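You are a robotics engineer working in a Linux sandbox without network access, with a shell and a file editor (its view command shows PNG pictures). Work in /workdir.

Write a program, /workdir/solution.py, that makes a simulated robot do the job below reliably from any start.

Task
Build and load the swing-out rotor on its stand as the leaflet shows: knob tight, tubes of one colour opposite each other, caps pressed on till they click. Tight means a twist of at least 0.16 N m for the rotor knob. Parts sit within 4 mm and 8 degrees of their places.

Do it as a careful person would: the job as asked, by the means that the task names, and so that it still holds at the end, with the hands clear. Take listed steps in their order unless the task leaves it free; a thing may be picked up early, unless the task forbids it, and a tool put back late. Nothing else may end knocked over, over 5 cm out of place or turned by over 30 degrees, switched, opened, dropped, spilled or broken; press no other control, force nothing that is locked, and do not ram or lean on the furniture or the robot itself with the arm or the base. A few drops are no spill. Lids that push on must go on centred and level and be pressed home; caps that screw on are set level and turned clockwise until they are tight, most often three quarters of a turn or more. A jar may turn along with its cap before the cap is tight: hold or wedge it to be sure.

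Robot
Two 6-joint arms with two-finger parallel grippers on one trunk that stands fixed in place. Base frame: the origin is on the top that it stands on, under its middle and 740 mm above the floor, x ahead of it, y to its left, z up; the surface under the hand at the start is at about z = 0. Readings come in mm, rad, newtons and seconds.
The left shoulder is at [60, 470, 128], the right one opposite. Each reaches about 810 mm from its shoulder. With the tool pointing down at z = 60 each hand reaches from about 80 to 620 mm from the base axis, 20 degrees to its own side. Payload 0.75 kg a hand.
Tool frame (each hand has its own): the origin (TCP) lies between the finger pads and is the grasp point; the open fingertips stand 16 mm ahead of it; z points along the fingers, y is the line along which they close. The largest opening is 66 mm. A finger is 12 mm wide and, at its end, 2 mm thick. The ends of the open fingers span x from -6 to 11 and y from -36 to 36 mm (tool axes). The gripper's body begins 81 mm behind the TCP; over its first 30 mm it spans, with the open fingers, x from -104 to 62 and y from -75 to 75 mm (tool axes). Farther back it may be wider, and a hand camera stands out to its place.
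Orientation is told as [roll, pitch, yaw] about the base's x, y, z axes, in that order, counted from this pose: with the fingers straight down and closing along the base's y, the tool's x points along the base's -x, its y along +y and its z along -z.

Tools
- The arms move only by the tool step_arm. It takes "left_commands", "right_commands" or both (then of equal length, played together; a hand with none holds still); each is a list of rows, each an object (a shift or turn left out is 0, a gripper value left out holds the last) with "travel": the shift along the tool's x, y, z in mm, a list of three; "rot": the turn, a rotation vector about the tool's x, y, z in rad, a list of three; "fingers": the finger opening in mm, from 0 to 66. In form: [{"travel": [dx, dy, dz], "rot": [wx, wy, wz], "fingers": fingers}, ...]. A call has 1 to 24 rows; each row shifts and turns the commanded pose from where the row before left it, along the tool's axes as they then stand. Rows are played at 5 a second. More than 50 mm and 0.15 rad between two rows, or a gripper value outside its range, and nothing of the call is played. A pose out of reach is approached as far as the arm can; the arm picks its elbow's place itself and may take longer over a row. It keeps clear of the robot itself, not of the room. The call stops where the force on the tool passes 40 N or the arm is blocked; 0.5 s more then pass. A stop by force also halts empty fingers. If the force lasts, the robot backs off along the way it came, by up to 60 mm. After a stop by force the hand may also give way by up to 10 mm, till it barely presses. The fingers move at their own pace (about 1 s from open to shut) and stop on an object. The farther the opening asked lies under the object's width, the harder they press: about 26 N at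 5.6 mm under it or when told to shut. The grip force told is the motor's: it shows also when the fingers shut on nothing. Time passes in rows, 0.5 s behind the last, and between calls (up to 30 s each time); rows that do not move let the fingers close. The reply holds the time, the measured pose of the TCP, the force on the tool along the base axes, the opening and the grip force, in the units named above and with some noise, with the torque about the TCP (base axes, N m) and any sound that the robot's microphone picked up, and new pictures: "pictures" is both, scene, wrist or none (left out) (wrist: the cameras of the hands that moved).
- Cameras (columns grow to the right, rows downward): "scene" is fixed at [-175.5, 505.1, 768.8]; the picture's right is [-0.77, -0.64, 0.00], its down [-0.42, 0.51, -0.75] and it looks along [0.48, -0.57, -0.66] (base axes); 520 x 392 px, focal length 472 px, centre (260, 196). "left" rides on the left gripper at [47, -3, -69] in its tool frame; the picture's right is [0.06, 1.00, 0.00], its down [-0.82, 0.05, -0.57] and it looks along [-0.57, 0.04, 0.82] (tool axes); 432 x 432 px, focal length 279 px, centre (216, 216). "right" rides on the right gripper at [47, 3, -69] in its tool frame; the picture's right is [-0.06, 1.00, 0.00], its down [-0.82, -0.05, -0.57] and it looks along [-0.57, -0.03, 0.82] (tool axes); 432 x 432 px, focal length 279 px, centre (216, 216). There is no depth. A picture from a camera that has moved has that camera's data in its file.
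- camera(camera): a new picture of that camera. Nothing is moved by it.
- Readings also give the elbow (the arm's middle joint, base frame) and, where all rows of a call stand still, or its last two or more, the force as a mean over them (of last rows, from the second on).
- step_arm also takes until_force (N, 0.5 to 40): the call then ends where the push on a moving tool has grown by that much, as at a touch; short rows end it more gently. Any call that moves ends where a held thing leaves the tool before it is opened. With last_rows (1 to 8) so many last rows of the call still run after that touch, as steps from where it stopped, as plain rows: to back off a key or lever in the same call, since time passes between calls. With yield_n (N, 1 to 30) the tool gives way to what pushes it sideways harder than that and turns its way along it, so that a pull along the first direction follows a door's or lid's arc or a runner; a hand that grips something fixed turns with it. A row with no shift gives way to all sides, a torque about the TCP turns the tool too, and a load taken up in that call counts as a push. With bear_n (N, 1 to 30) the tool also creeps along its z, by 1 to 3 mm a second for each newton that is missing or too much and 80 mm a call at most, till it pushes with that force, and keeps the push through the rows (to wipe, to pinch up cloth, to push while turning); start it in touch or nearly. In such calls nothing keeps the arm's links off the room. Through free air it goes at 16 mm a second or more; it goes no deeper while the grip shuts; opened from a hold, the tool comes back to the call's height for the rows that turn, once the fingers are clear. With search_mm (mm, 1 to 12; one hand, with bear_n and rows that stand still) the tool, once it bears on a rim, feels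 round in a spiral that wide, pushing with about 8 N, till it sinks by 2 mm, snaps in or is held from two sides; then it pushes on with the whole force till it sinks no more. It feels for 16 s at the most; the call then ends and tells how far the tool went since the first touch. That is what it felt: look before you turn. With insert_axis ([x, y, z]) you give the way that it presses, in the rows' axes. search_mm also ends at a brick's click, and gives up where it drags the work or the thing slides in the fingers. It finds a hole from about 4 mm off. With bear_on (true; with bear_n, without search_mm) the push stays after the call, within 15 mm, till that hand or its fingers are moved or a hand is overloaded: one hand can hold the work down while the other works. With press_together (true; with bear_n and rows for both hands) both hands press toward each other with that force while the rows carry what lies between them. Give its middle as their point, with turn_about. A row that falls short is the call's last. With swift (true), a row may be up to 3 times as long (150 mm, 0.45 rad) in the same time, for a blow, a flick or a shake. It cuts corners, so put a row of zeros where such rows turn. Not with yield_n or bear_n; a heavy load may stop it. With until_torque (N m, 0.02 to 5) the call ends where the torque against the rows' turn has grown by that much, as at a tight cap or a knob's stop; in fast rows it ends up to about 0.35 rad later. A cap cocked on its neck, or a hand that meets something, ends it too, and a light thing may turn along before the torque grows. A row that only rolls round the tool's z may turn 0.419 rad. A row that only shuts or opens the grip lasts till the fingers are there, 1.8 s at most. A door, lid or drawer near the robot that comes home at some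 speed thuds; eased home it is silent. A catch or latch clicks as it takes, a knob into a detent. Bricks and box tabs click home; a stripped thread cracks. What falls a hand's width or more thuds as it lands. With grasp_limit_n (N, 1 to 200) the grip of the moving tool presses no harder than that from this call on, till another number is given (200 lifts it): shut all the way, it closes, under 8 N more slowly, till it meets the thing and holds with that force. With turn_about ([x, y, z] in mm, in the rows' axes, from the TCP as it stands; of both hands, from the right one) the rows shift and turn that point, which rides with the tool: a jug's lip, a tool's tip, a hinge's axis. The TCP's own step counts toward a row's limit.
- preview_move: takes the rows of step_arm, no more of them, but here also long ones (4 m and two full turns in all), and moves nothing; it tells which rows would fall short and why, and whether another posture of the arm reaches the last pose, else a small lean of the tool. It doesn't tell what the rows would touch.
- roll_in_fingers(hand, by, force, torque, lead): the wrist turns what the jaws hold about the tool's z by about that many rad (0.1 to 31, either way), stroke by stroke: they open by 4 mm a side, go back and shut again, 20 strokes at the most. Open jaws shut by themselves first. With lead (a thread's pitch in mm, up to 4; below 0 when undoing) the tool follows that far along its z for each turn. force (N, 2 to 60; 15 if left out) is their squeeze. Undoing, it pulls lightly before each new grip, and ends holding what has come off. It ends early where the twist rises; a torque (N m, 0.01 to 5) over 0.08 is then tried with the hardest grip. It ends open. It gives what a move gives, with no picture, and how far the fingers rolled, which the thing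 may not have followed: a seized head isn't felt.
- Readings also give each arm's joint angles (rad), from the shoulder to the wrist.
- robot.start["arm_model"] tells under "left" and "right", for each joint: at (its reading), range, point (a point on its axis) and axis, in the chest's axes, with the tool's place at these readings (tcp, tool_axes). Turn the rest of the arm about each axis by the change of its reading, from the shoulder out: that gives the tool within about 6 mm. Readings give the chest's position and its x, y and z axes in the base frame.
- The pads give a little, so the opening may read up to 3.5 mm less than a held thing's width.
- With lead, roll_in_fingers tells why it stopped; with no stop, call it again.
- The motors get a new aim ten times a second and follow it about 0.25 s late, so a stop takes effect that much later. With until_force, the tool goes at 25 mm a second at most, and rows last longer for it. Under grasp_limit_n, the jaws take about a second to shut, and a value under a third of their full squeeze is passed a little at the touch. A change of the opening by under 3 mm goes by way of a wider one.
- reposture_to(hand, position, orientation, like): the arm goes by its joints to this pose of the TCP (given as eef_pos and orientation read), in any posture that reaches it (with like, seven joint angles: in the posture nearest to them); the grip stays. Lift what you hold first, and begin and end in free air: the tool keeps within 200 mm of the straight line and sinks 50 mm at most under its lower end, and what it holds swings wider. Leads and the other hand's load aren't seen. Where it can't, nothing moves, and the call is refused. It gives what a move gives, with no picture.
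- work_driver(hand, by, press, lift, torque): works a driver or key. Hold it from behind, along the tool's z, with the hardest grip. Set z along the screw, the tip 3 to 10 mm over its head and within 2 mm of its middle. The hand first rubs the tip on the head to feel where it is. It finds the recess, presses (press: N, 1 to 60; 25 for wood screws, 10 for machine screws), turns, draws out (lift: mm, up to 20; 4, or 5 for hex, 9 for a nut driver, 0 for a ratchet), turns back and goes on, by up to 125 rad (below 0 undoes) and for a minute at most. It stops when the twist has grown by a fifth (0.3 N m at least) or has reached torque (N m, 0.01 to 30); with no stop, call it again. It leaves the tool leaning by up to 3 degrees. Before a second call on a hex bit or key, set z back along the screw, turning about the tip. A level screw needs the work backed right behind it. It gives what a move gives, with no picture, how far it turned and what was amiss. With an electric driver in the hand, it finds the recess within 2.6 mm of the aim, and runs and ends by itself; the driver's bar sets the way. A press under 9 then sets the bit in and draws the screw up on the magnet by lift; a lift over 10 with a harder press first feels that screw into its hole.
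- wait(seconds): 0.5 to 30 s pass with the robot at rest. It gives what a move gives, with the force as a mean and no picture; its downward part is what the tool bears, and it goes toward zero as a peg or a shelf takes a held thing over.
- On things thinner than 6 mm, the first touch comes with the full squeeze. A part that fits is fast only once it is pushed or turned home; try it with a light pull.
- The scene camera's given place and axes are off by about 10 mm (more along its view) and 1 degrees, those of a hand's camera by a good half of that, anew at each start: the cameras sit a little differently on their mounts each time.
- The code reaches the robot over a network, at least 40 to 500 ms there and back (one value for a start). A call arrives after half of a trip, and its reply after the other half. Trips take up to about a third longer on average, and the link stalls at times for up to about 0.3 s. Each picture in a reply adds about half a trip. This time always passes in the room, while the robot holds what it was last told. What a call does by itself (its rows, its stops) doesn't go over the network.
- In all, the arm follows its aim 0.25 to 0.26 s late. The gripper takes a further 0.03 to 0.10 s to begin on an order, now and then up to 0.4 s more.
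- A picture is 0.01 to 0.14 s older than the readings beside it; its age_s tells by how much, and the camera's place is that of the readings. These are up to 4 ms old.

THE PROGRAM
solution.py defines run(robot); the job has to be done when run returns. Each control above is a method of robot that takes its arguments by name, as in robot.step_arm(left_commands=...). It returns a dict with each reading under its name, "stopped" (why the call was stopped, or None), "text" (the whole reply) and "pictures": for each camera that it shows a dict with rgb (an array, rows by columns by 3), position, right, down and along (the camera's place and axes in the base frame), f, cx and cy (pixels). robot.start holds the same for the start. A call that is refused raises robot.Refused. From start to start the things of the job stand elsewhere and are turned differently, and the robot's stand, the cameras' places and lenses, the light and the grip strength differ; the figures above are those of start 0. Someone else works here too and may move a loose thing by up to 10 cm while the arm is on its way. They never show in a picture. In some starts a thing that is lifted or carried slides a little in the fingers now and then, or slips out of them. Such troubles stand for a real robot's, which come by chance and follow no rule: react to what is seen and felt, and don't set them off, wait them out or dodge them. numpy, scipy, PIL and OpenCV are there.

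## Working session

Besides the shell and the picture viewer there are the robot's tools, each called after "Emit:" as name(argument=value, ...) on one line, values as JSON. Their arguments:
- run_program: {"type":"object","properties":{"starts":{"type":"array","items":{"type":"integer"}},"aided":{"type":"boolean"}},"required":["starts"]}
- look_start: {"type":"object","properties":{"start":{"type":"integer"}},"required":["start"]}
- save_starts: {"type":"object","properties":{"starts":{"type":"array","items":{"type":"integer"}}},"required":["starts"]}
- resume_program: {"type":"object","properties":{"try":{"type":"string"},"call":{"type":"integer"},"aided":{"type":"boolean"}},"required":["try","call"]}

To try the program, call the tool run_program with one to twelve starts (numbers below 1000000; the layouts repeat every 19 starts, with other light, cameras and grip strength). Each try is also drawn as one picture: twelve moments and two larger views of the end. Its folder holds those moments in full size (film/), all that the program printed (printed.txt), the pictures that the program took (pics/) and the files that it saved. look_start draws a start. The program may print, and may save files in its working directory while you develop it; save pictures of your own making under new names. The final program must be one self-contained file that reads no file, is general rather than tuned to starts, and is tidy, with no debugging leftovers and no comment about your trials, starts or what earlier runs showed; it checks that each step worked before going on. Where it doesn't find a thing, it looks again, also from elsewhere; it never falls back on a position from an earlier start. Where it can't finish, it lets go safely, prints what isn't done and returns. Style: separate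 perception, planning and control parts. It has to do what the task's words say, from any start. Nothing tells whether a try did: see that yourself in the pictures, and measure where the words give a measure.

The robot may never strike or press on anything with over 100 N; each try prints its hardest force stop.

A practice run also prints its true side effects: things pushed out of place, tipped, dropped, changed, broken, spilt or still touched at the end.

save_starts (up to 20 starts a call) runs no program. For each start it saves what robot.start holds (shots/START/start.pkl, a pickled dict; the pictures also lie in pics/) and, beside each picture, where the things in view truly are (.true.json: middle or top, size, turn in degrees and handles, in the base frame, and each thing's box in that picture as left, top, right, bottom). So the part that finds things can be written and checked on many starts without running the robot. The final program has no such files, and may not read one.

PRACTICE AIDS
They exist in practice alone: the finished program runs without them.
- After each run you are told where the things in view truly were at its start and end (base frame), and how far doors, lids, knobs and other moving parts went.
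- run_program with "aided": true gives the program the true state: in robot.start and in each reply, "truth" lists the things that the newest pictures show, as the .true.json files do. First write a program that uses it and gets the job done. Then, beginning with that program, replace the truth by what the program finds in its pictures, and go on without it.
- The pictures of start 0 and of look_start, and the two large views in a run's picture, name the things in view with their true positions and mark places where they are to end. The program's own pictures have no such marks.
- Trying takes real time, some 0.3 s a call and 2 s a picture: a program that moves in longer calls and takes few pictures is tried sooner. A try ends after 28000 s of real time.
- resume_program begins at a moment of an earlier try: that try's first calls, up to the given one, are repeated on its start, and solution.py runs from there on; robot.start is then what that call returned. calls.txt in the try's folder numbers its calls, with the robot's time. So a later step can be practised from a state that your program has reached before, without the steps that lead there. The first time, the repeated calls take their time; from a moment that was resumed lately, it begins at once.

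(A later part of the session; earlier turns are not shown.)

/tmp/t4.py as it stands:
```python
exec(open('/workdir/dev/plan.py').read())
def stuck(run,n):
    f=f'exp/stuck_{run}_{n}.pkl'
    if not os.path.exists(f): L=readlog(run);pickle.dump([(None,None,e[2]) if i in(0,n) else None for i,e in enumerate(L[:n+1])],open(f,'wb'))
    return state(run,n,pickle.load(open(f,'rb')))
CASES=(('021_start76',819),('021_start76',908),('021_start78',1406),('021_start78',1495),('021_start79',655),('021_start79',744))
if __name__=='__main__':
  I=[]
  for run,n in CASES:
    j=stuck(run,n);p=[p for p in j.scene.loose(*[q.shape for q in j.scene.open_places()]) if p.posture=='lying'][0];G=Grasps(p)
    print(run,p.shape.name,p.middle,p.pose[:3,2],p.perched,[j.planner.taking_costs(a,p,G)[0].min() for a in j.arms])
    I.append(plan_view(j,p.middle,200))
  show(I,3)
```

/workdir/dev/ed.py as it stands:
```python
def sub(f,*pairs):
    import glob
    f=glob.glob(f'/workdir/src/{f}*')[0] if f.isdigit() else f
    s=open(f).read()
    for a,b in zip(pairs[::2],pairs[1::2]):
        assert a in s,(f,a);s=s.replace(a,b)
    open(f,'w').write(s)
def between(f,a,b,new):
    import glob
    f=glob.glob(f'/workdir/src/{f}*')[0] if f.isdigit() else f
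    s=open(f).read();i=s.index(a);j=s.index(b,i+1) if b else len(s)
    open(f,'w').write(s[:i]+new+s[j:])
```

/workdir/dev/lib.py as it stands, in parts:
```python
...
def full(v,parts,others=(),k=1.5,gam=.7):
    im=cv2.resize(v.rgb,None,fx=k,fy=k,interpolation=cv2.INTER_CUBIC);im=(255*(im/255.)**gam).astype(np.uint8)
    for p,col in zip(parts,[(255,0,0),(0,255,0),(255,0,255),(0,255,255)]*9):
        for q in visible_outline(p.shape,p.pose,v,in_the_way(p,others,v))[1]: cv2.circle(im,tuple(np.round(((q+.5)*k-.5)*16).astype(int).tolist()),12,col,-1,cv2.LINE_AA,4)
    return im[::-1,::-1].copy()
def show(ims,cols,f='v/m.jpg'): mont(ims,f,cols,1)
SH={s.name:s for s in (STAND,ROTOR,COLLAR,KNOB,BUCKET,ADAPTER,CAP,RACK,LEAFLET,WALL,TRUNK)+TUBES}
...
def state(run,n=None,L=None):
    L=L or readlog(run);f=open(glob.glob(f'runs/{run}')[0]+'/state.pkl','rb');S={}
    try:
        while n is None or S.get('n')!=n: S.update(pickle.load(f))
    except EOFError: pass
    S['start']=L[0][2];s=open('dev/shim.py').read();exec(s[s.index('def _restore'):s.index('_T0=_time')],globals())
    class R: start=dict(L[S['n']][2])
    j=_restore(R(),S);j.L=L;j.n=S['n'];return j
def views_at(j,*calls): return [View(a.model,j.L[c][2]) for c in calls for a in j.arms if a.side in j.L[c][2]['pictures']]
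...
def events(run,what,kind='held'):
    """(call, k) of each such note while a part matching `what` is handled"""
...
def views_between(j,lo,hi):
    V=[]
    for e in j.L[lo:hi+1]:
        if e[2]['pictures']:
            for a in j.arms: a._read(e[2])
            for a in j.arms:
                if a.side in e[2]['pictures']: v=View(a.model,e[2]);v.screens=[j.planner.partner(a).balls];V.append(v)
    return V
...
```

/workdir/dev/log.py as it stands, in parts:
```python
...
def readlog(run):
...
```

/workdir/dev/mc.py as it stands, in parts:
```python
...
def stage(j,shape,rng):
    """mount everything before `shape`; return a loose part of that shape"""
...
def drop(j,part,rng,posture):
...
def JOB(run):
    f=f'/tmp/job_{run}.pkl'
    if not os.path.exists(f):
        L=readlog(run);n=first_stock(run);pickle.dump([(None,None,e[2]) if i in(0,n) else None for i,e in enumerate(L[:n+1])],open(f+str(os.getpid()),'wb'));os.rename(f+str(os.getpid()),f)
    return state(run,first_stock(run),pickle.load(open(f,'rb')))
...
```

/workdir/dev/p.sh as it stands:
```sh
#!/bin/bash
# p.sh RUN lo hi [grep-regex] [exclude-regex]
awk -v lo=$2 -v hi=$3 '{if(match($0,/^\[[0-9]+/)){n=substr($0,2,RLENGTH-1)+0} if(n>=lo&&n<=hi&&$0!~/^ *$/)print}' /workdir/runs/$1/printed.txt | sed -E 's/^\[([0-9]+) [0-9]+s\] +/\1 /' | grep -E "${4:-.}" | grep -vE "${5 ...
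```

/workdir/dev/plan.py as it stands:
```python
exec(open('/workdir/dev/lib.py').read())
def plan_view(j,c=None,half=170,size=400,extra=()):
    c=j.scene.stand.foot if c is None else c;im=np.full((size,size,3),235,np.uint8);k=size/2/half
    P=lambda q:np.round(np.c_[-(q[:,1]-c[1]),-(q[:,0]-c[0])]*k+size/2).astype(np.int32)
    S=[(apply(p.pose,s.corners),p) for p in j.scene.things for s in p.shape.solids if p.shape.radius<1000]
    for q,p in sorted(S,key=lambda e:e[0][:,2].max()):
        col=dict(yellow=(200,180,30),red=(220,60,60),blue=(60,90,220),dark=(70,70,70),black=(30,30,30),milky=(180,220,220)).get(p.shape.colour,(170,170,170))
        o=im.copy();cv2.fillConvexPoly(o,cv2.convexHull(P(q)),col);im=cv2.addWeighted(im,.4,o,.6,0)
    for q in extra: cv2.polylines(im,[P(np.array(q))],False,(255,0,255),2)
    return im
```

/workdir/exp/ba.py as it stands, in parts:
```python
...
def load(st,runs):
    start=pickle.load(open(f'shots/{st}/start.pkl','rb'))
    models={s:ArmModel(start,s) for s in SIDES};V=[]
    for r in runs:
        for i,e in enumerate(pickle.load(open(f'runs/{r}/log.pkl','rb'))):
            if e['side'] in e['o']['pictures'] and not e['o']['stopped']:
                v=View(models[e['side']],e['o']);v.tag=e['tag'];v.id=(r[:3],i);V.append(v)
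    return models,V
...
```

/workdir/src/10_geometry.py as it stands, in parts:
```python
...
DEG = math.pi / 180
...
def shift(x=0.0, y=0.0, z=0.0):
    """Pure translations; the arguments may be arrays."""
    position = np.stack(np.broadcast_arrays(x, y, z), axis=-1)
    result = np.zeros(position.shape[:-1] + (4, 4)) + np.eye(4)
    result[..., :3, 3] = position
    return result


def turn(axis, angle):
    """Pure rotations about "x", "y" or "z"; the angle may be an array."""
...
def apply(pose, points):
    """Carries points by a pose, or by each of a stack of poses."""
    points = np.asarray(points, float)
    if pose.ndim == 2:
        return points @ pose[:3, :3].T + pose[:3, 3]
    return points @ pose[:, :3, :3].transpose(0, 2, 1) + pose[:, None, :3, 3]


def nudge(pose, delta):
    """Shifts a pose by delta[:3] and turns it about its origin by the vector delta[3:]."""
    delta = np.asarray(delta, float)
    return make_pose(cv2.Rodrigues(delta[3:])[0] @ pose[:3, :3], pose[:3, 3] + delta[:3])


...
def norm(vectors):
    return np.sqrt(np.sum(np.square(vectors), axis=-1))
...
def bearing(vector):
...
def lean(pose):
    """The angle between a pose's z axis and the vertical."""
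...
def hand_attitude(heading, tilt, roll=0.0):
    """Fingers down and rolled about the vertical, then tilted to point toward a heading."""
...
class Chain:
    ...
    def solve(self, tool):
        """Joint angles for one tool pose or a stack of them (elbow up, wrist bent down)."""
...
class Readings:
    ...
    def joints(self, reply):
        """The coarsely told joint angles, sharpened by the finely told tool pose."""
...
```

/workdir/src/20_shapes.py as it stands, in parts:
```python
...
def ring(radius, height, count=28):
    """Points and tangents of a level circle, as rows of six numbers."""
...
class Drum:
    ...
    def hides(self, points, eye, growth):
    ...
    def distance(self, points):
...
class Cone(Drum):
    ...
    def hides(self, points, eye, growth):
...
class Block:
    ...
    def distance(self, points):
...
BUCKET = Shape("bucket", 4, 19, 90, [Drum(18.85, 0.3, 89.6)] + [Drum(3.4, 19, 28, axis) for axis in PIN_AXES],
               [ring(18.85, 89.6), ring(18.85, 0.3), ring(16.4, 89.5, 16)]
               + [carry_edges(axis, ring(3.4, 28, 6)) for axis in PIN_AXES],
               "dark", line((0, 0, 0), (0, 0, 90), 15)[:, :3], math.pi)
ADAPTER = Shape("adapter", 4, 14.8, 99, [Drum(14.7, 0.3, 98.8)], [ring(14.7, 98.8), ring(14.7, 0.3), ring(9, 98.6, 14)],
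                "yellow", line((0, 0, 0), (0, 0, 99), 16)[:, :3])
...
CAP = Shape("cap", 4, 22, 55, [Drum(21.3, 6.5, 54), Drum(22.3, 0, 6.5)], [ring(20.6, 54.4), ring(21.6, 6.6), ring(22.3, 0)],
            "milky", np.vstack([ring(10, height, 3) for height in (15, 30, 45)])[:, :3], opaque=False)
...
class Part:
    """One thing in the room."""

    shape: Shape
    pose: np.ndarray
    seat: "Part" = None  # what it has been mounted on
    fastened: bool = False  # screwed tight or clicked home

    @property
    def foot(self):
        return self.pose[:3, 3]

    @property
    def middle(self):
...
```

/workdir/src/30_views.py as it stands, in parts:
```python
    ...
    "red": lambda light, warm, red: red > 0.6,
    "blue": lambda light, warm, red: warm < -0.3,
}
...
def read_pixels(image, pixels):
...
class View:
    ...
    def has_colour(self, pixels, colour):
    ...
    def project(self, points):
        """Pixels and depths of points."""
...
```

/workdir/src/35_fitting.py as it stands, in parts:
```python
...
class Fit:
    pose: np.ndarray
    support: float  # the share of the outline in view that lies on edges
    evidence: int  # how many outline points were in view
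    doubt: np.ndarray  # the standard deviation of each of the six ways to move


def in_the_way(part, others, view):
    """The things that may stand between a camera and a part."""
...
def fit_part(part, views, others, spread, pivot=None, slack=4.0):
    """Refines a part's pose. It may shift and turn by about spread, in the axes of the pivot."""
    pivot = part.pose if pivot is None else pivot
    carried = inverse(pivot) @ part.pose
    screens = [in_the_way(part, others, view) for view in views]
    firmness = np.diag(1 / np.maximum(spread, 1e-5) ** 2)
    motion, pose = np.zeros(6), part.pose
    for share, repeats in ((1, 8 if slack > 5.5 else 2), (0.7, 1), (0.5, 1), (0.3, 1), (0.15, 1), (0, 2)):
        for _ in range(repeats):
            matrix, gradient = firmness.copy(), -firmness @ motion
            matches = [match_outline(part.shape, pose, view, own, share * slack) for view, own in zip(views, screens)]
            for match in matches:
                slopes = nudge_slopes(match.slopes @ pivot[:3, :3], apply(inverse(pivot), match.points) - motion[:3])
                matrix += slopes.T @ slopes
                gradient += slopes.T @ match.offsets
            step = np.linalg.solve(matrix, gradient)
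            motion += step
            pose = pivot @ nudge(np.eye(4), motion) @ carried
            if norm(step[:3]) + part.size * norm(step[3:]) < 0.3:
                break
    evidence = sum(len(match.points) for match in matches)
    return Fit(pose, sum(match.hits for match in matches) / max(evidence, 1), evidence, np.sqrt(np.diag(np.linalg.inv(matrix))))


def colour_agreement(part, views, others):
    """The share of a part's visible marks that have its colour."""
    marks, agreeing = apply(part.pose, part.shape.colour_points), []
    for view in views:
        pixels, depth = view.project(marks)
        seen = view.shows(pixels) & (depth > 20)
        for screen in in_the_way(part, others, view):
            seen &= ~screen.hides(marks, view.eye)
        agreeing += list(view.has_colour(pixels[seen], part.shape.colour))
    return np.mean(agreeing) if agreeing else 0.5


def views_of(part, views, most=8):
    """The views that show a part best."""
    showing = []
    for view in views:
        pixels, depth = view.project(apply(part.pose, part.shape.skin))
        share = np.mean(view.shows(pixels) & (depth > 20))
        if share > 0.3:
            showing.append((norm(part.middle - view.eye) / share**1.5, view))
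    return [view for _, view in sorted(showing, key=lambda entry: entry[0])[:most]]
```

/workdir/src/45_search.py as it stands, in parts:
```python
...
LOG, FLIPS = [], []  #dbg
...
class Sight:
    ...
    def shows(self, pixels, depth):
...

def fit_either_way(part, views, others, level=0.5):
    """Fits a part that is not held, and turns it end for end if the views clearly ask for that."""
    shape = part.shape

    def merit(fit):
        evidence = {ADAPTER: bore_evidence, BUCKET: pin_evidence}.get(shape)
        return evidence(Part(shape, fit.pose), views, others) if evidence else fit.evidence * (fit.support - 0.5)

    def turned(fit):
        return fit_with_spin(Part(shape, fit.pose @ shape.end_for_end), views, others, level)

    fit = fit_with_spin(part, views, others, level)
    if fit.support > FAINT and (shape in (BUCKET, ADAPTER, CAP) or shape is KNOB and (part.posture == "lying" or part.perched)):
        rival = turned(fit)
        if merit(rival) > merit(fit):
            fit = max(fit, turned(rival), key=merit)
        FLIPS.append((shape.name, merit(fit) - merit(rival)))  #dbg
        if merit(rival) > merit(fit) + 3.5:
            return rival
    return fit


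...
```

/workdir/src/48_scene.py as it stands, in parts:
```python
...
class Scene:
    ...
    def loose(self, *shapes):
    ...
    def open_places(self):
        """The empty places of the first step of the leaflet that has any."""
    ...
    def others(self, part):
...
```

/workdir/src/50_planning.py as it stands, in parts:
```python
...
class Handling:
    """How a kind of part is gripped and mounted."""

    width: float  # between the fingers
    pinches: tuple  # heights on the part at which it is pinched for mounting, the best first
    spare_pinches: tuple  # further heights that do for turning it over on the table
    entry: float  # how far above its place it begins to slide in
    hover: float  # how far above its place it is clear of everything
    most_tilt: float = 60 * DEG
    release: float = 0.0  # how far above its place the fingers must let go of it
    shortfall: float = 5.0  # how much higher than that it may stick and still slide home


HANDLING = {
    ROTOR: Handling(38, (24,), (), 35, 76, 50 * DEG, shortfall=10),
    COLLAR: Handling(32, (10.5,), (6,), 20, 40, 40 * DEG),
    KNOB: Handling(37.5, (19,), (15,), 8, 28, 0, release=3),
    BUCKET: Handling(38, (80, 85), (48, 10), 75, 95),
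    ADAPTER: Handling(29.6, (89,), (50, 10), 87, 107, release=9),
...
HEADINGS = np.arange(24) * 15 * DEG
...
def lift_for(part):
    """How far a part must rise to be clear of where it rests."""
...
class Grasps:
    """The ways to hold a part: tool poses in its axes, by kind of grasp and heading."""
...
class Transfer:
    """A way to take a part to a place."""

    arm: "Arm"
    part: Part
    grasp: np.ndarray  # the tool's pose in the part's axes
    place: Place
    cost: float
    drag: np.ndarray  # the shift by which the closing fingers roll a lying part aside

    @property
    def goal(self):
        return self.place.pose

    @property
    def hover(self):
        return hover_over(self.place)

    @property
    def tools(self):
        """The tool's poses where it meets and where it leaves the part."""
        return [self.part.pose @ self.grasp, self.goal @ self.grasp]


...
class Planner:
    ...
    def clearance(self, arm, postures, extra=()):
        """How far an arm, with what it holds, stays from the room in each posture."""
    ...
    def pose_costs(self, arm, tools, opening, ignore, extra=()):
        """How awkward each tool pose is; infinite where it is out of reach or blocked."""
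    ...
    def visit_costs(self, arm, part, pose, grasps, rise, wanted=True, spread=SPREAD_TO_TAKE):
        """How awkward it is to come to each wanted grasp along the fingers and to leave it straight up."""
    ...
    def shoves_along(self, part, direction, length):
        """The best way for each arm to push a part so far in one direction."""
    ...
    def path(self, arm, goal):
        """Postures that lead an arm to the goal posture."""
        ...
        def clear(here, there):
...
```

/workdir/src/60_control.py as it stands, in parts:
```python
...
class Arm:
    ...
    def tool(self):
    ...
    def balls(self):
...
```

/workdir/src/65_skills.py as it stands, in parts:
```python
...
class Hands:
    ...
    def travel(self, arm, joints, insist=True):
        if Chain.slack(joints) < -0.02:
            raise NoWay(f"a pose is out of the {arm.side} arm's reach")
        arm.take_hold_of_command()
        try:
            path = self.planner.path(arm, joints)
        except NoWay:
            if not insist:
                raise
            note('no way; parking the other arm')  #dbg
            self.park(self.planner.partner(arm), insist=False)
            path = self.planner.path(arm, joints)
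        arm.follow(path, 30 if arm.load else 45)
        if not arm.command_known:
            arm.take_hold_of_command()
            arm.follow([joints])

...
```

View /workdir/v/m.jpg

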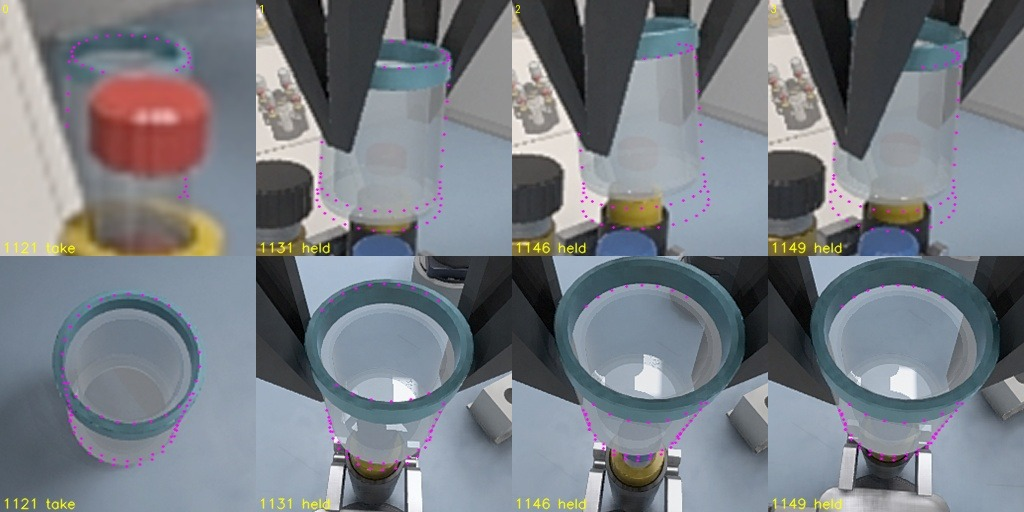

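```bash
cd /workdir; cat > /tmp/t5.py <<'EOF'
exec(open('/workdir/dev/plan.py').read())
L=readlog('021_start79')
for n in range(235,243):
    j=state('021_start79',n,L);a=j.arms[1];print(n,L[n][0],len(L[n][1].get('right_commands',[])),a.tool[:3,3],a.joints,L[n][2]['right_force'],j.planner.clearance(a,a.joints[None],[j.arms[0].balls]), j.arms[0].tool[:3,3])
j=state('021_start79',238,L);a=j.arms[1];T=a.told.tool(a.command)
for r in L[239][1]['right_commands']:
    T=T@nudge(np.eye(4),r['travel']+r['rot']);q=a.told.solve(T);print(T[:3,3],q,j.planner.clearance(a,q[None],[j.arms[0].balls]))
j=state('021_start79',239,L);show([plan_view(j,None,330,600,[j.arms[1].balls.centres,j.arms[0].balls.centres])]+[cv2.resize(full(v,[]),(600,600)) for v in views_at(j,231,232)],3)
EOF
OMP_NUM_THREADS=1 python /tmp/t5.py | cut -c1-900; W=200 dev/p.sh 021_start79 325 350
```

```text
235 step_arm 5 [415.36 108.89  32.45] [ 1.04  0.99  0.71 -0.07  0.91  0.09] [-6.4, -12.0, -0.6] [2.89] [256.98 112.57 258.07]
236 step_arm 2 [416.1  109.96  32.8 ] [ 1.04  0.99  0.7  -0.07  0.9   0.09] [-5.5, -9.9, 0.2] [-1.59] [256.83 112.57 258.03]
237 step_arm 5 [415.08 107.35  49.98] [ 1.04  0.98  0.66 -0.07  0.97  0.09] [1.0, 3.1, -7.7] [14.27] [256.82 112.57 258.22]
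238 reposture_to 0 [414.25 107.05  50.19] [ 1.04  0.98  0.66 -0.06  0.98  0.08] [-0.7, -0.3, -5.6] [14.2] [256.82 112.66 258.31]
239 step_arm 19 [420.68  52.05  34.07] [ 1.01  0.92  0.78 -0.14  1.1   0.35] [-2.7, -3.7, -4.5] [-13.45] [256.34 112.59 258.2 ]
240 step_arm 3 [418.27  51.17  46.42] [ 1.02  0.92  0.74 -0.13  1.16  0.33] [-5.1, -7.5, -6.5] [-2.43] [257.2  112.85 258.41]
241 reposture_to 0 [417.71  50.63  46.26] [ 1.02  0.92  0.74 -0.13  1.17  0.33] [-1.3, -3.1, -5.7] [-2.88] [257.2  112.85 258.41]
242 step_arm 10 [413.59 108.88  46.54] [ 1.05  1.    0.63 -0.06  0.99  0.09] [9.5, 16.1, -4.5] [9.99] [257.2  112.76 258.41]
[417.11 110.08  84.53] [ 1.04  0.93  0.67 -0.07  0.99  0.11] [30.]
[419.96  99.91  93.05] [ 1.03  0.9   0.69 -0.09  1.02  0.17] [30.]
[423.9   83.91 105.97] [ 1.02  0.85  0.72 -0.12  1.06  0.25] [30.]
[427.31  67.54 118.65] [ 1.01  0.81  0.75 -0.14  1.1   0.33] [30.]
[430.18  50.82 131.1 ] [ 1.    0.77  0.78 -0.17  1.14  0.41] [30.]
[432.51  33.83 143.32] [ 0.99  0.73  0.81 -0.2   1.18  0.49] [30.]
[434.29  16.59 155.3 ] [ 0.98  0.68  0.84 -0.22  1.22  0.57] [30.]
[435.51  -0.83 167.04] [ 0.97  0.64  0.87 -0.25  1.25  0.64] [30.]
[436.18 -18.41 178.55] [ 0.97  0.6   0.9  -0.27  1.29  0.72] [30.]
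[436.3  -36.1  189.82] [ 0.96  0.57  0.93 -0.3   1.33  0.79] [30.]
[435.86 -53.87 200.84] [ 0.95  0.53  0.96 -0.32  1.37  0.87] [30.]
[434.87 -71.68 211.62] [ 0.94  0.49  0.99 -0.35  1.4   0.94] [30.]
[427.01 -81.47 213.04] [ 0.95  0.46  1.04 -0.38  1.42  1.03] [30.]
[420.19 -91.67 209.65] [ 0.96  0.43  1.1  -0.41  1.42  1.14] [30.]
[ 413.3  -102.31  206.41] [ 0.97  0.4   1.16 -0.44  1.42  1.24] [30.]
[ 406.36 -113.36  203.31] [ 0.98  0.37  1.22 -0.47  1.43  1.35] [30.]
[ 399.4  -124.82  200.37] [ 0.99  0.34  1.28 -0.5   1.43  1.46] [30.]
[ 394.88 -132.47  198.54] [ 1.    0.32  1.32 -0.52  1.43  1.53] [30.]
[ 392.79 -136.06  197.71] [ 1.    0.31  1.34 -0.53  1.43  1.56] [30.]
332 STOCK [('adapter', 419, -394, 49, 0), ('adapter', 483, -326, 49, 0), ('adapter', 396, -301, 49, 0), ('bucket', 257, -169, 46, 0), ('bucket', 314, -577, 46, 0), ('bucket', 103, -259, 46, 0), ('buck
332 TAKE rotor (350.1 92.0 19.2) lean 0 right tilt 20 cost 2.14 to (396.0 -142.8 76.2)
336 refit (-0.3 -0.6 0.3 -0.0 0.0 -0.1) 0.84 202
339 at grasp (-0.1 -1.2 -2.0 -0.1 0.0 -0.2)
340 closed 38.40 29.50 (-0.3 -0.4 -1.8 -0.2 0.0 -0.0)
341 SURPRISE right 12.61 False True
343 SURPRISE right 8.24 True True
345 held (-0.8 0.3 0.5 0.0 -0.9 0.4) 0.79 322 38.40
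345 seat stand (-0.2 0.2 0.0 -0.0 0.0 0.0) 0.80 124
346 moved 144.20 (-0.5 -0.7 -0.2 0.0 0.3 0.4) F [8.5, 6.5, -3.0]
347 moved 115.20 (1.1 -0.8 1.2 -0.0 -0.2 0.2) F [1.6, 0.6, -1.8]
348 moved 152.20 (0.3 -0.3 -1.7 -0.0 0.3 0.0) F [1.7, 0.0, -7.6]
349 moved 144.20 (1.2 0.2 3.3 0.2 -0.2 0.1) F [7.1, 4.0, -3.1]
350 moved 115.20 (-0.4 0.1 -0.2 0.4 -0.3 0.2) F [0.9, 0.8, -0.9]
```

View /workdir/v/m.jpg

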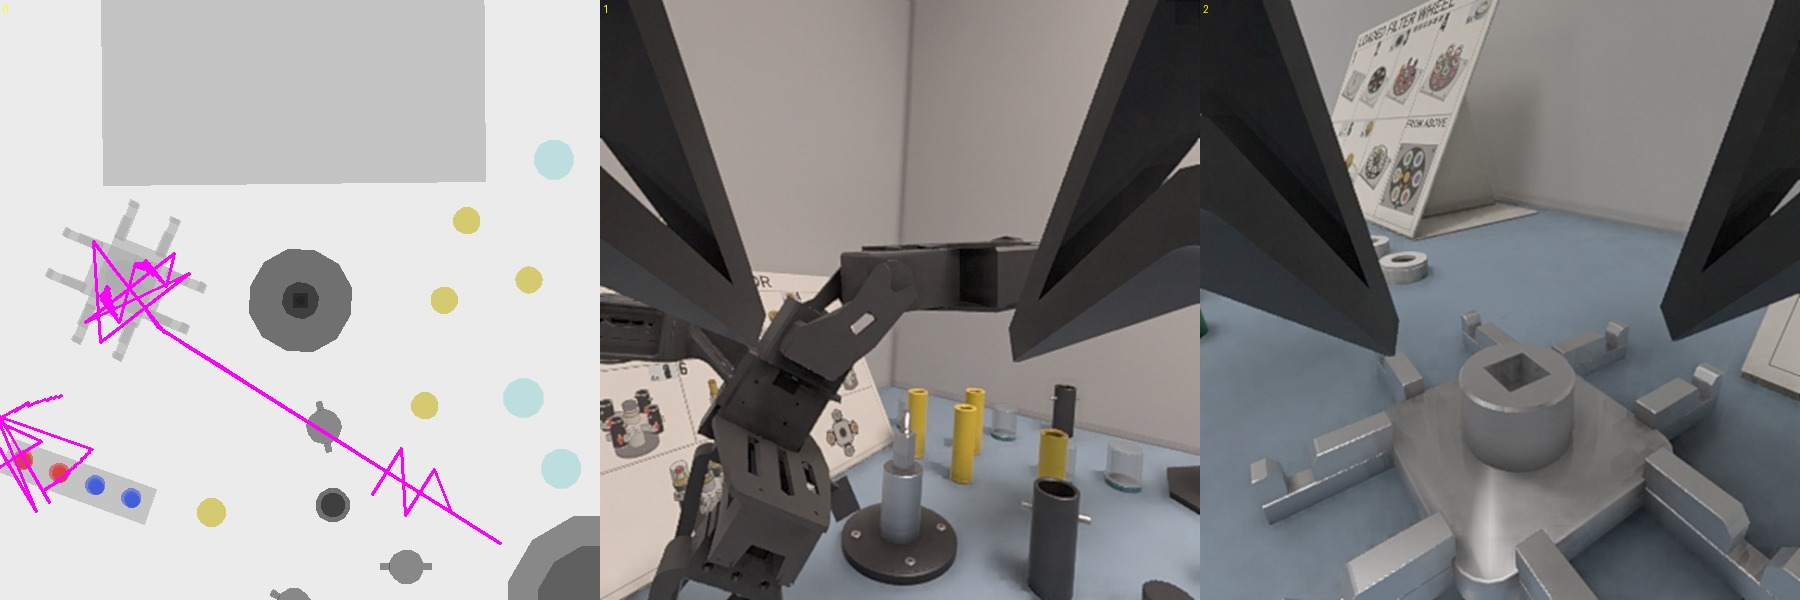

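```bash
cd /workdir; cat > /tmp/t6.py <<'EOF'
exec(open('/workdir/dev/plan.py').read())
f='exp/caps.pkl'
if not os.path.exists(f):
  C=[]
  for d in sorted(glob.glob('runs/018*')+glob.glob('runs/02[01]*')):
    run=os.path.basename(d);ev=events(run,'cap','refit')
    if not ev: continue
    L=readlog(run)
    for n,k in ev:
        j=state(run,n,L);V=views_between(j,n-1,n)
        if not j.scene.loose(CAP): continue
        v,p=min(((v,p) for v in V for p in j.scene.loose(CAP)),key=lambda e:norm(e[0].tool[:3,3]-e[1].middle))
        C.append((run,n,p.pose,v,[(o.shape.name,o.pose) for o in j.scene.others(p) if o.shape.name in SH]));v.smooth=None
  pickle.dump(C,open(f,'wb'))
C=pickle.load(open(f,'rb'))
for run,n,pose,v,O in C:
    v.smooth=cv2.GaussianBlur(v.rgb.astype(np.float32),(0,0),.6);out=[]
    for P in (pose,pose@CAP.end_for_end):
        px=v.project(apply(P,ring(21.3,3.2,16)[:,:3]))[0];px=px[v.shows(px)]
        r,g,b=np.log(read_pixels(v.smooth,px)/v.model.table_colour+.05).T
        out.append(f'{np.percentile(r-g,30):.2f} {np.percentile(g-b,70):.2f} [{np.mean((r-g<-.08)&(r-b>-.45)):.2f}]')
    print(run[-2:],n,round(lean(pose)/DEG),*out,end=' | ');v.smooth=None
EOF
OMP_NUM_THREADS=1 python /tmp/t6.py
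```

```text
38 103 0 -0.18 0.06 [0.44] 0.03 0.05 [0.00] | 38 668 0 0.02 0.06 [0.00] 0.01 0.06 [0.00] | 38 693 0 0.04 0.06 [0.00] 0.02 0.05 [0.00] | 38 727 0 -0.18 0.06 [0.44] 0.02 0.04 [0.00] | 38 757 0 -0.17 0.06 [0.44] 0.03 0.05 [0.00] | 40 581 0 -0.01 -0.00 [0.00] -0.02 -0.00 [0.00] | 40 662 0 -0.04 0.06 [0.19] 0.03 0.03 [0.00] | 40 686 0 0.04 0.06 [0.00] 0.01 0.03 [0.00] | 40 714 0 -0.19 0.06 [0.38] 0.02 0.03 [0.00] | 40 740 0 -0.09 0.06 [0.31] 0.01 0.04 [0.00] | 42 143 0 -0.12 0.06 [0.44] 0.03 0.06 [0.00] | 42 584 0 0.03 0.07 [0.06] 0.02 0.05 [0.00] | 42 612 0 -0.15 0.06 [0.44] 0.02 0.05 [0.00] | 42 636 0 -0.16 0.06 [0.44] 0.01 0.05 [0.00] | 42 738 0 -0.11 0.07 [0.31] 0.03 0.05 [0.00] | 46 102 0 -0.16 0.04 [0.38] 0.02 0.04 [0.00] | 46 542 0 -0.23 0.03 [0.31] 0.02 0.08 [0.00] | 46 571 0 -0.07 0.04 [0.31] 0.01 0.02 [0.00] | 46 596 0 -0.11 0.05 [0.38] -0.01 0.02 [0.00] | 46 622 0 -0.12 0.04 [0.38] 0.01 0.03 [0.00] | 47 642 0 -0.13 0.05 [0.38] 0.00 0.02 [0.00] | 47 733 0 -0.10 0.05 [0.38] 0.03 0.04 [0.00] | 47 761 0 -0.05 0.05 [0.25] 0.02 0.04 [0.00] | 47 786 0 -0.10 0.05 [0.38] 0.02 0.03 [0.00] | 47 810 92 -0.27 0.04 [0.50] 0.02 0.03 [0.00] | 47 830 88 -0.29 0.05 [0.44] 0.02 0.04 [0.00] | 47 849 91 -0.28 0.04 [0.50] 0.02 0.03 [0.00] | 47 868 91 -0.28 0.04 [0.44] 0.02 0.04 [0.00] | 47 887 88 -0.30 0.04 [0.50] 0.02 0.04 [0.00] | 50 104 0 -0.14 0.06 [0.38] 0.02 0.05 [0.00] | 50 575 0 -0.23 0.06 [0.38] 0.01 0.03 [0.00] | 50 600 0 0.01 0.06 [0.00] 0.01 0.03 [0.00] | 50 626 0 -0.09 0.06 [0.31] 0.01 0.04 [0.00] | 50 651 0 -0.12 0.06 [0.38] 0.03 0.04 [0.00] | 54 124 0 -0.12 0.06 [0.38] 0.02 0.04 [0.00] | 55 510 0 -0.14 0.06 [0.44] 0.03 0.05 [0.00] | 55 543 0 -0.15 0.07 [0.44] 0.05 0.06 [0.00] | 55 569 0 -0.09 0.07 [0.31] 0.03 0.05 [0.00] | 55 596 0 -0.10 0.07 [0.31] 0.01 0.04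 [0.00] | 56 662 0 -0.09 0.05 [0.31] 0.02 0.04 [0.00] | 56 688 0 -0.02 0.06 [0.25] 0.03 0.04 [0.00] | 56 713 0 -0.11 0.05 [0.38] 0.02 0.04 [0.00] | 56 738 0 -0.04 0.06 [0.25] 0.02 0.03 [0.00] | 69 105 0 -0.03 -0.01 [0.00] -0.03 -0.01 [0.06] | 69 824 0 -0.19 0.06 [0.44] 0.05 0.08 [0.00] | 69 854 0 -0.01 0.07 [0.25] -0.00 0.04 [0.06] | 69 887 0 -0.08 0.07 [0.31] 0.02 0.06 [0.00] | 69 912 0 -0.13 0.07 [0.38] 0.03 0.05 [0.00] | 70 1334 0 0.02 0.07 [0.00] 0.02 0.04 [0.00] | 70 1361 0 -0.12 0.07 [0.38] 0.03 0.06 [0.00] | 70 1452 91 -0.35 0.01 [1.00] 0.03 0.07 [0.00] | 70 1471 90 -0.08 0.06 [0.31] 0.02 0.05 [0.00] | 70 1499 0 -0.11 0.07 [0.31] 0.03 0.04 [0.00] | 70 1532 0 -0.10 0.08 [0.31] 0.03 0.05 [0.00] | 71 238 0 -0.10 0.05 [0.38] 0.03 0.04 [0.00] | 71 1180 0 -0.15 0.05 [0.44] 0.01 0.04 [0.00] | 71 1471 0 -0.05 0.06 [0.25] 0.02 0.03 [0.00] | 71 1496 0 -0.22 0.06 [0.44] 0.04 0.05 [0.00] | 71 1587 0 -0.14 0.05 [0.38] 0.00 0.01 [0.00] | Traceback (most recent call last):
  File "/tmp/t6.py", line 21, in <module>
    out.append(f'{np.percentile(r-g,30):.2f} {np.percentile(g-b,70):.2f} [{np.mean((r-g<-.08)&(r-b>-.45)):.2f}]')
                  ~~~~~~~~~~~~~^^^^^^^^
    return _quantile_unchecked(
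        a, q, axis, out, overwrite_input, method, keepdims, weights)
    return _ureduce(a,
                    func=_quantile_ureduce_func,
    ...<5 lines>...
                    overwrite_input=overwrite_input,
                    method=method)
    r = func(a, **kwargs)
    result = _quantile(arr,
                       quantiles=q,
    ...<2 lines>...
                       out=out,
                       weights=wgt)
    slices_having_nans = np.isnan(arr[-1, ...])
                                  ~~~^^^^^^^^^
IndexError: index -1 is out of bounds for axis 0 with size 0
```

```bash
cd /workdir; cat > /tmp/e.py <<'EOF'
exec(open('/workdir/dev/ed.py').read())
sub('30','''    "blue": lambda''','''    "teal": lambda light, warm, red: (red < -0.08) & (warm > red - 0.04),
    "blue": lambda''')
between('35','def colour_agreement','def views_of','''def colour_votes(part, marks, colour, views, others):
    """For each sighting of each mark on a part, whether it has the colour."""
    marks, votes = apply(part.pose, marks), []
    for view in views:
        pixels, depth = view.project(marks)
        seen = view.shows(pixels) & (depth > 20)
        for screen in in_the_way(part, others, view):
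            seen &= ~screen.hides(marks, view.eye)
        votes += list(view.has_colour(pixels[seen], colour))
    return votes


def colour_agreement(part, views, others):
    """The share of a part's visible marks that have its colour."""
    return np.mean(colour_votes(part, part.shape.colour_points, part.shape.colour, views, others) or 0.5)


''')
sub('35','''    doubt: np.ndarray  # the standard deviation of each of the six ways to move
''','',''', evidence, np.sqrt(np.diag(np.linalg.inv(matrix))))''',', evidence)')
sub('45','''def fit_either_way(''','''def rim_evidence(part, views, others):
    """How much the views speak for a cap's teal rim being where its pose puts it."""
    rim = np.vstack([ring(21.5, height, 16) for height in (0.5, 3, 5.5)])[:, :3]
    return sum(colour_votes(part, rim, "teal", views, others))


END_EVIDENCE = {ADAPTER: bore_evidence, BUCKET: pin_evidence, CAP: rim_evidence}


def fit_either_way(''','''        evidence = {ADAPTER: bore_evidence, BUCKET: pin_evidence}.get(shape)
        return evidence(Part(shape, fit.pose), views, others) if evidence else fit.evidence * (fit.support - 0.5)
''','''        if shape in END_EVIDENCE:
            return END_EVIDENCE[shape](Part(shape, fit.pose), views, others)
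        return fit.evidence * (fit.support - 0.5)
''','shape in (BUCKET, ADAPTER, CAP) or','shape in END_EVIDENCE or')
sub('50','''still slide home
''','''still slide home
    pace: float = 30.0  # how far it is carried in one row
''','shortfall=10)','shortfall=10, pace=14)')
sub('65','30 if arm.load else 45','HANDLING[arm.load.shape].pace if arm.load else 45')
EOF
python /tmp/e.py; grep -n doubt src/*.py | grep -v "self.doubt\|doubted"
cat > /tmp/t6.py <<'EOF'
exec(open('/workdir/dev/plan.py').read())
C=pickle.load(open('exp/caps.pkl','rb'))
for run,n,pose,v,O in C:
    v.smooth=cv2.GaussianBlur(v.rgb.astype(np.float32),(0,0),.6);O=[Part(SH[k],p) for k,p in O];FLIPS.clear()
    F=[fit_either_way(Part(CAP,P),[v],O) for P in (pose,pose@CAP.end_for_end)]
    print(run[-2:],n,round(lean(pose)/DEG),*[f'{lean(f.pose)/DEG:.0f}' for f in F],f'{F[0].support:.2f}',*[int(x[1]) for x in FLIPS],end=' | ');v.smooth=None
EOF
OMP_NUM_THREADS=1 python /tmp/t6.py
```

```text
src/45_search.py:118:    """Fits a part that is not held; level is the doubt about the table's height."""
38 103 0 0 0 0.85 21 -21 | 38 668 0 0 180 0.89 0 0 | 38 693 0 0 180 0.70 0 0 | 38 727 0 0 0 0.84 21 -21 | 38 757 0 0 0 0.84 21 -21 | 40 581 0 0 180 0.26 | 40 662 0 0 0 0.88 9 -9 | 40 686 0 0 180 0.90 0 0 | 40 714 0 0 0 0.84 21 -22 | 40 740 0 0 0 0.82 18 -18 | 42 143 0 0 0 0.77 21 -21 | 42 584 0 0 180 0.79 0 0 | 42 612 0 0 0 0.79 20 -20 | 42 636 0 0 0 0.78 21 -21 | 42 738 0 0 0 0.80 17 -17 | 46 102 0 0 0 0.81 18 -18 | 46 542 0 0 0 0.77 10 -10 | 46 571 0 0 0 0.75 12 -12 | 46 596 0 0 0 0.80 18 -18 | 46 622 0 0 0 0.82 18 -18 | 47 642 0 0 0 0.81 13 -14 | 47 733 0 0 0 0.80 18 -18 | 47 761 0 0 0 0.81 16 -16 | 47 786 0 0 0 0.82 18 -18 | 47 810 92 92 92 0.90 22 -22 | 47 830 88 88 88 0.83 21 -20 | 47 849 91 92 92 0.81 23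 -24 | 47 868 91 92 92 0.81 22 -22 | 47 887 88 88 88 0.82 21 -21 | 50 104 0 0 0 0.82 18 -18 | 50 575 0 0 0 0.85 15 -14 | 50 600 0 0 180 0.79 2 -2 | 50 626 0 0 0 0.80 16 -16 | 50 651 0 0 0 0.83 18 -18 | 54 124 0 0 0 0.74 18 -18 | 55 510 0 0 0 0.79 20 -20 | 55 543 0 0 0 0.85 20 -20 | 55 569 0 0 0 0.88 17 -17 | 55 596 0 0 0 0.78 17 -17 | 56 662 0 0 0 0.81 12 -12 | 56 688 0 0 0 0.76 11 -11 | 56 713 0 0 0 0.77 18 -18 | 56 738 0 0 0 0.75 16 -16 | 69 105 0 0 180 0.27 | 69 824 0 0 0 0.82 19 -19 | 69 854 0 0 180 0.70 2 -2 | 69 887 0 0 0 0.74 16 -16 | 69 912 0 0 0 0.83 18 -18 | 70 1334 0 0 180 0.89 3 -3 | 70 1361 0 0 0 0.78 18 -18 | 70 1452 91 91 91 0.67 48 -48 | 70 1471 90 89 89 0.71 18 -19 | 70 1499 0 0 0 0.76 16 -16 | 70 1532 0 0 0 0.75 17 -17 | 71 238 0 0 0 0.85 18 -18 | 71 1180 0 0 0 0.83 21 -21 | 71 1471 0 0 0 0.79 6 -6 | 71 1496 0 0 0 0.86 20 -20 | 71 1587 0 0 0 0.79 13 -13 | 71 1681 0 0 180 0.00 | 71 1698 0 0 180 0.00 | 71 1715 0 0 180 0.00 | 71 1732 0 0 0 0.83 21 -21 | 71 1759 0 0 0 0.84 17 -17 | 72 964 0 0 0 0.84 20 -20 | 72 993 0 0 0 0.76 10 -10 | 72 1019 0 0 0 0.85 18 -18 | 72 1046 0 0 0 0.77 16 -16 | 73 306 0 0 0 0.68 18 -17 | 76 105 0 0 0 0.87 18 -18 | 77 867 0 0 180 0.97 0 0 | 77 893 0 0 0 0.84 10 -10 | 77 984 180 180 180 0.74 42 -43 | 77 1007 90 90 91 0.68 46 -46 | 77 1094 91 91 89 0.72 15 -12 | 77 1120 0 0 0 0.73 17 -17 | 77 1211 0 0 0 0.77 16 -16 | 77 1302 92 92 93 0.76 25 -25 | 77 1322 93 93 92 0.70 47 -47 | 77 1342 90 90 91 0.75 15 -15 | 77 1370 91 91 91 0.80 21 -21 | 78 1390 0 0 0 0.79 18 -18 | 78 1412 0 0 180 0.00 | 79 1308 0 0 180 0.90 3 -3 | 79 1335 0 0 0 0.80 16 -16 | 79 1360 0 0 0 0.85 21 -21 | 79 1385 0 0 0 0.89 21 -21 | 80 111 0 0 0 0.81 17 -16 | 80 1137 0 0 180 0.92 0 0 | 80 1178 0 0 0 0.86 18 -18 | 80 1204 0 0 0 0.82 19 -19 | 80 1228 0 0 0 0.80 18 -18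 | 81 311 0 0 0 0.87 5 -6 | 81 797 0 0 180 0.88 0 0 | 81 888 0 0 0 0.81 15 -15 | 81 915 0 0 0 0.87 16 -16 | 81 1008 92 92 92 0.84 16 -16 | 81 1095 92 92 93 0.80 16 -16 | 81 1121 0 180 180 0.57 -37 38 | 81 1388 92 91 89 0.52 39 -41 | 81 1408 0 0 0 0.82 17 -17 | 81 1434 89 89 89 0.85 16 -16 | 82 123 0 0 0 0.80 18 -18 | 82 707 0 0 0 0.91 4 -4 | 82 730 0 0 180 0.73 -2 2 | 82 754 0 0 0 0.78 18 -18 | 82 848 0 0 0 0.78 9 -9 | 82 852 92 91 92 0.86 33 -33 | 82 856 92 91 92 0.39 22 -22 | 82 949 90 91 90 0.59 48 -48 | 82 969 91 90 90 0.77 15 -15 | 82 995 0 0 0 0.78 14 -14 | 
```

```bash
cd /workdir; cat > /tmp/t5.py <<'EOF'
__name__='x';exec(open('/tmp/t4.py').read())
for run,n in (('021_start78',1406),('021_start79',655),('021_start76',908),('020_start68',1629)):
    j=stuck(run,n);P=j.planner;part=[p for p in j.scene.loose(*[q.shape for q in j.scene.open_places()]) if p.posture=='lying'][0];print(run,part.middle,part.pose[:3,2])
    skin=apply(part.pose,part.shape.skin)
    for d in turn('z',bearing(part.pose[:,2])+HEADINGS[::3])[:,:3,0]:
        o=[]
        for length in (25,50,80):
            track = skin + np.linspace(0, length, 6)[:, None, None] * d
            room = np.min([thing.distance(track) for thing in j.scene.others(part)], axis=0)
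            moved = Part(part.shape, shift(*length * d) @ part.pose)
            taking = min(P.visit_costs(arm, part, moved.pose, Grasps(moved).poses, lift_for(moved)).min() for arm in P.arms)
            o.append(f'touch {np.sum(room<.5,1).max()} take {taking:.1f} shove {min(w.cost for w in P.shoves_along(part,d,length)):.1f}')
        print('  ',d[:2],*o,sep=' | ')
EOF
OMP_NUM_THREADS=1 python /tmp/t5.py | cut -c1-900
```

```text
Traceback (most recent call last):
  File "/tmp/t5.py", line 1, in <module>
    __name__='x';exec(open('/tmp/t4.py').read())
                 ~~~~^^^^^^^^^^^^^^^^^^^^^^^^^^^
  File "<string>", line 1, in <module>
  File "<string>", line 1, in <module>
  File "<string>", line 4, in <module>
  File "src/20_shapes.py", line 209, in <module>
    @dataclass(eq=False)
     ~~~~~~~~~^^^^^^^^^^
AttributeError: 'NoneType' object has no attribute '__dict__'. Did you mean: '__dir__'?
```

```bash
cd /workdir; sed -i 's/seat: "Part"/seat: object/; s/arm: "Arm"/arm: object/' src/*.py; grep -nE '^    [a-z_]+: "' src/*.py; OMP_NUM_THREADS=1 python /tmp/t5.py | cut -c1-900
```

```text
021_start78 [ 462.63 -157.85   14.41] [0.86 0.51 0.02]
   | [0.86 0.51] | touch 2 take inf shove 1.4 | touch 17 take inf shove 1.3 | touch 24 take inf shove 2.4
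   | [0.25 0.97] | touch 0 take inf shove 0.9 | touch 3 take inf shove 1.3 | touch 5 take inf shove inf
   | [-0.51  0.86] | touch 2 take inf shove 2.0 | touch 14 take inf shove 2.4 | touch 15 take inf shove inf
   | [-0.97  0.25] | touch 4 take inf shove 3.6 | touch 5 take inf shove inf | touch 10 take 4.0 shove inf
   | [-0.86 -0.51] | touch 0 take inf shove inf | touch 0 take 5.0 shove inf | touch 0 take 1.7 shove inf
   | [-0.25 -0.97] | touch 0 take inf shove inf | touch 0 take 2.6 shove inf | touch 0 take 1.2 shove inf
   | [ 0.51 -0.86] | touch 0 take 3.7 shove inf | touch 3 take inf shove inf | touch 16 take 0.8 shove inf
   | [ 0.97 -0.25] | touch 2 take inf shove inf | touch 20 take inf shove inf | touch 26 take inf shove inf
021_start79 [ 436.77 -253.97   14.29] [0.49 0.87 0.  ]
   | [0.49 0.87] | touch 0 take inf shove 1.3 | touch 1 take inf shove 1.7 | touch 2 take inf shove inf
   | [-0.27  0.96] | touch 0 take inf shove 1.0 | touch 5 take inf shove 1.2 | touch 19 take inf shove inf
   | [-0.87  0.49] | touch 0 take inf shove 1.9 | touch 9 take inf shove inf | touch 8 take inf shove inf
   | [-0.96 -0.27] | touch 0 take inf shove 1.2 | touch 7 take inf shove inf | touch 7 take inf shove inf
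   | [-0.49 -0.87] | touch 6 take inf shove inf | touch 9 take inf shove inf | touch 9 take 1.2 shove inf
   | [ 0.27 -0.96] | touch 0 take inf shove inf | touch 0 take inf shove inf | touch 0 take 0.7 shove inf
   | [ 0.87 -0.49] | touch 0 take inf shove inf | touch 0 take 0.9 shove inf | touch 8 take 0.7 shove inf
   | [0.96 0.27] | touch 0 take inf shove inf | touch 0 take 2.5 shove inf | touch 13 take 1.2 shove inf
021_start76 [ 436.3  -186.12   13.57] [ 0.04 -1.   -0.  ]
   | [ 0.04 -1.  ] | touch 0 take inf shove inf | touch 0 take inf shove inf | touch 0 take inf shove inf
   | [ 0.73 -0.68] | touch 15 take inf shove inf | touch 36 take inf shove inf | touch 49 take inf shove inf
   | [1.   0.04] | touch 24 take inf shove 2.8 | touch 49 take inf shove inf | touch 49 take inf shove inf
   | [0.68 0.73] | touch 15 take inf shove 1.4 | touch 34 take inf shove inf | touch 49 take inf shove inf
   | [-0.04  1.  ] | touch 2 take inf shove 1.0 | touch 5 take inf shove 2.4 | touch 5 take inf shove 2.6
   | [-0.73  0.68] | touch 0 take 1.3 shove inf | touch 7 take 1.2 shove inf | touch 12 take inf shove inf
   | [-1.   -0.04] | touch 0 take 0.6 shove inf | touch 3 take 1.0 shove inf | touch 5 take 1.1 shove inf
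   | [-0.68 -0.73] | touch 0 take 0.8 shove inf | touch 0 take 0.6 shove inf | touch 0 take 0.6 shove inf
020_start68 [ 159.51 -471.26   13.71] [-0.38 -0.93  0.02]
   | [-0.38 -0.93] | touch 21 take inf shove inf | touch 20 take inf shove inf | touch 20 take inf shove inf
   | [ 0.39 -0.92] | touch 15 take inf shove inf | touch 15 take inf shove inf | touch 15 take inf shove inf
   | [ 0.93 -0.38] | touch 15 take inf shove inf | touch 15 take 2.0 shove inf | touch 15 take 1.0 shove inf
   | [0.92 0.39] | touch 15 take 3.7 shove inf | touch 15 take 1.1 shove inf | touch 15 take 1.4 shove inf
   | [0.38 0.93] | touch 15 take inf shove inf | touch 15 take 1.2 shove inf | touch 15 take 0.8 shove inf
   | [-0.39  0.92] | touch 20 take inf shove inf | touch 24 take inf shove inf | touch 25 take 1.3 shove inf
   | [-0.93  0.38] | touch 32 take inf shove inf | touch 40 take inf shove inf | touch 42 take inf shove inf
   | [-0.92 -0.39] | touch 30 take inf shove inf | touch 38 take inf shove inf | touch 42 take inf shove inf
```

```bash
cd /workdir; cat > /tmp/cases.py <<'EOF'
__name__='x';exec(open('/workdir/dev/mc.py').read());exec(open('/tmp/t4.py').read().split('\n',1)[1])
def cases():
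    for run,n in (('021_start78',1406),('021_start78',1495),('021_start79',655),('021_start76',908),('020_start68',1629),('019_start57',616)):
        j=stuck(run,n);yield run,j,[p for p in j.scene.loose(*[q.shape for q in j.scene.open_places()]) if p.posture=='lying'][0]
    for run,name,seed in (('018_start55','bucket',28),('018_start38','blue tube',0),('018_start55','blue tube',18),('018_start47','blue tube',15)):
        rng=np.random.default_rng(seed);j=JOB(run);part=stage(j,SH[name],rng);drop(j,part,rng,'lying');yield run,j,part
EOF
cat > /tmp/t5.py <<'EOF'
exec(open('/tmp/cases.py').read())
I=[]
for run,j,part in cases():
    P=j.planner;sh=part.shape;R=np.random.default_rng(0);N=6000;U=lambda a,b:R.uniform(a,b,N);w=HANDLING[sh].width
    h,tilt,askew,yaw,aside,depth=U(3,sh.height-3),U(-80,80)*DEG,U(-45,45)*DEG,U(-35,35)*DEG,U(-12,12),U(8,16)
    at=part.foot+h[:,None]*part.pose[:3,2]
    tools=shift(*at.T)@turn('z',bearing(part.pose[:,2])+yaw)@shift(y=aside)@turn('x',askew)@hand_attitude(0,tilt,R.integers(2,size=N)*math.pi)@shift(-3,0,-depth)
    print(run,sh.name,part.middle)
    for arm in P.arms:
        c=np.zeros(N)
        for back in (0,30,60):
            a=np.isfinite(c)
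            if a.any(): c[a]+=P.pose_costs(arm,tools[a]@shift(z=-back),w+14,[part])/2
        a=np.isfinite(c);c+=(yaw/.3)**2+(askew/.5)**2+(aside/8)**2+((depth-8)/6)**2;k=c.argmin()
        if a.any(): print('   ',arm.side,a.sum(),f'{c[k]:.1f} h{h[k]:.0f} tilt{tilt[k]/DEG:.0f} askew{askew[k]/DEG:.0f} yaw{yaw[k]/DEG:.0f} aside{aside[k]:.0f} depth{depth[k]:.0f}')
    I.append(plan_view(j,part.middle,170,300))
show(I,5)
EOF
OMP_NUM_THREADS=1 python /tmp/t5.py | cut -c1-900
```

```text
021_start78 adapter [ 462.63 -157.85   14.41]
    right 17 2.8 h69 tilt13 askew25 yaw9 aside-6 depth13Traceback (most recent call last):
  File "/tmp/t5.py", line 16, in <module>
    I.append(plan_view(j,part.middle,170,300))
             ^^^^^^^^^
NameError: name 'plan_view' is not defined
```

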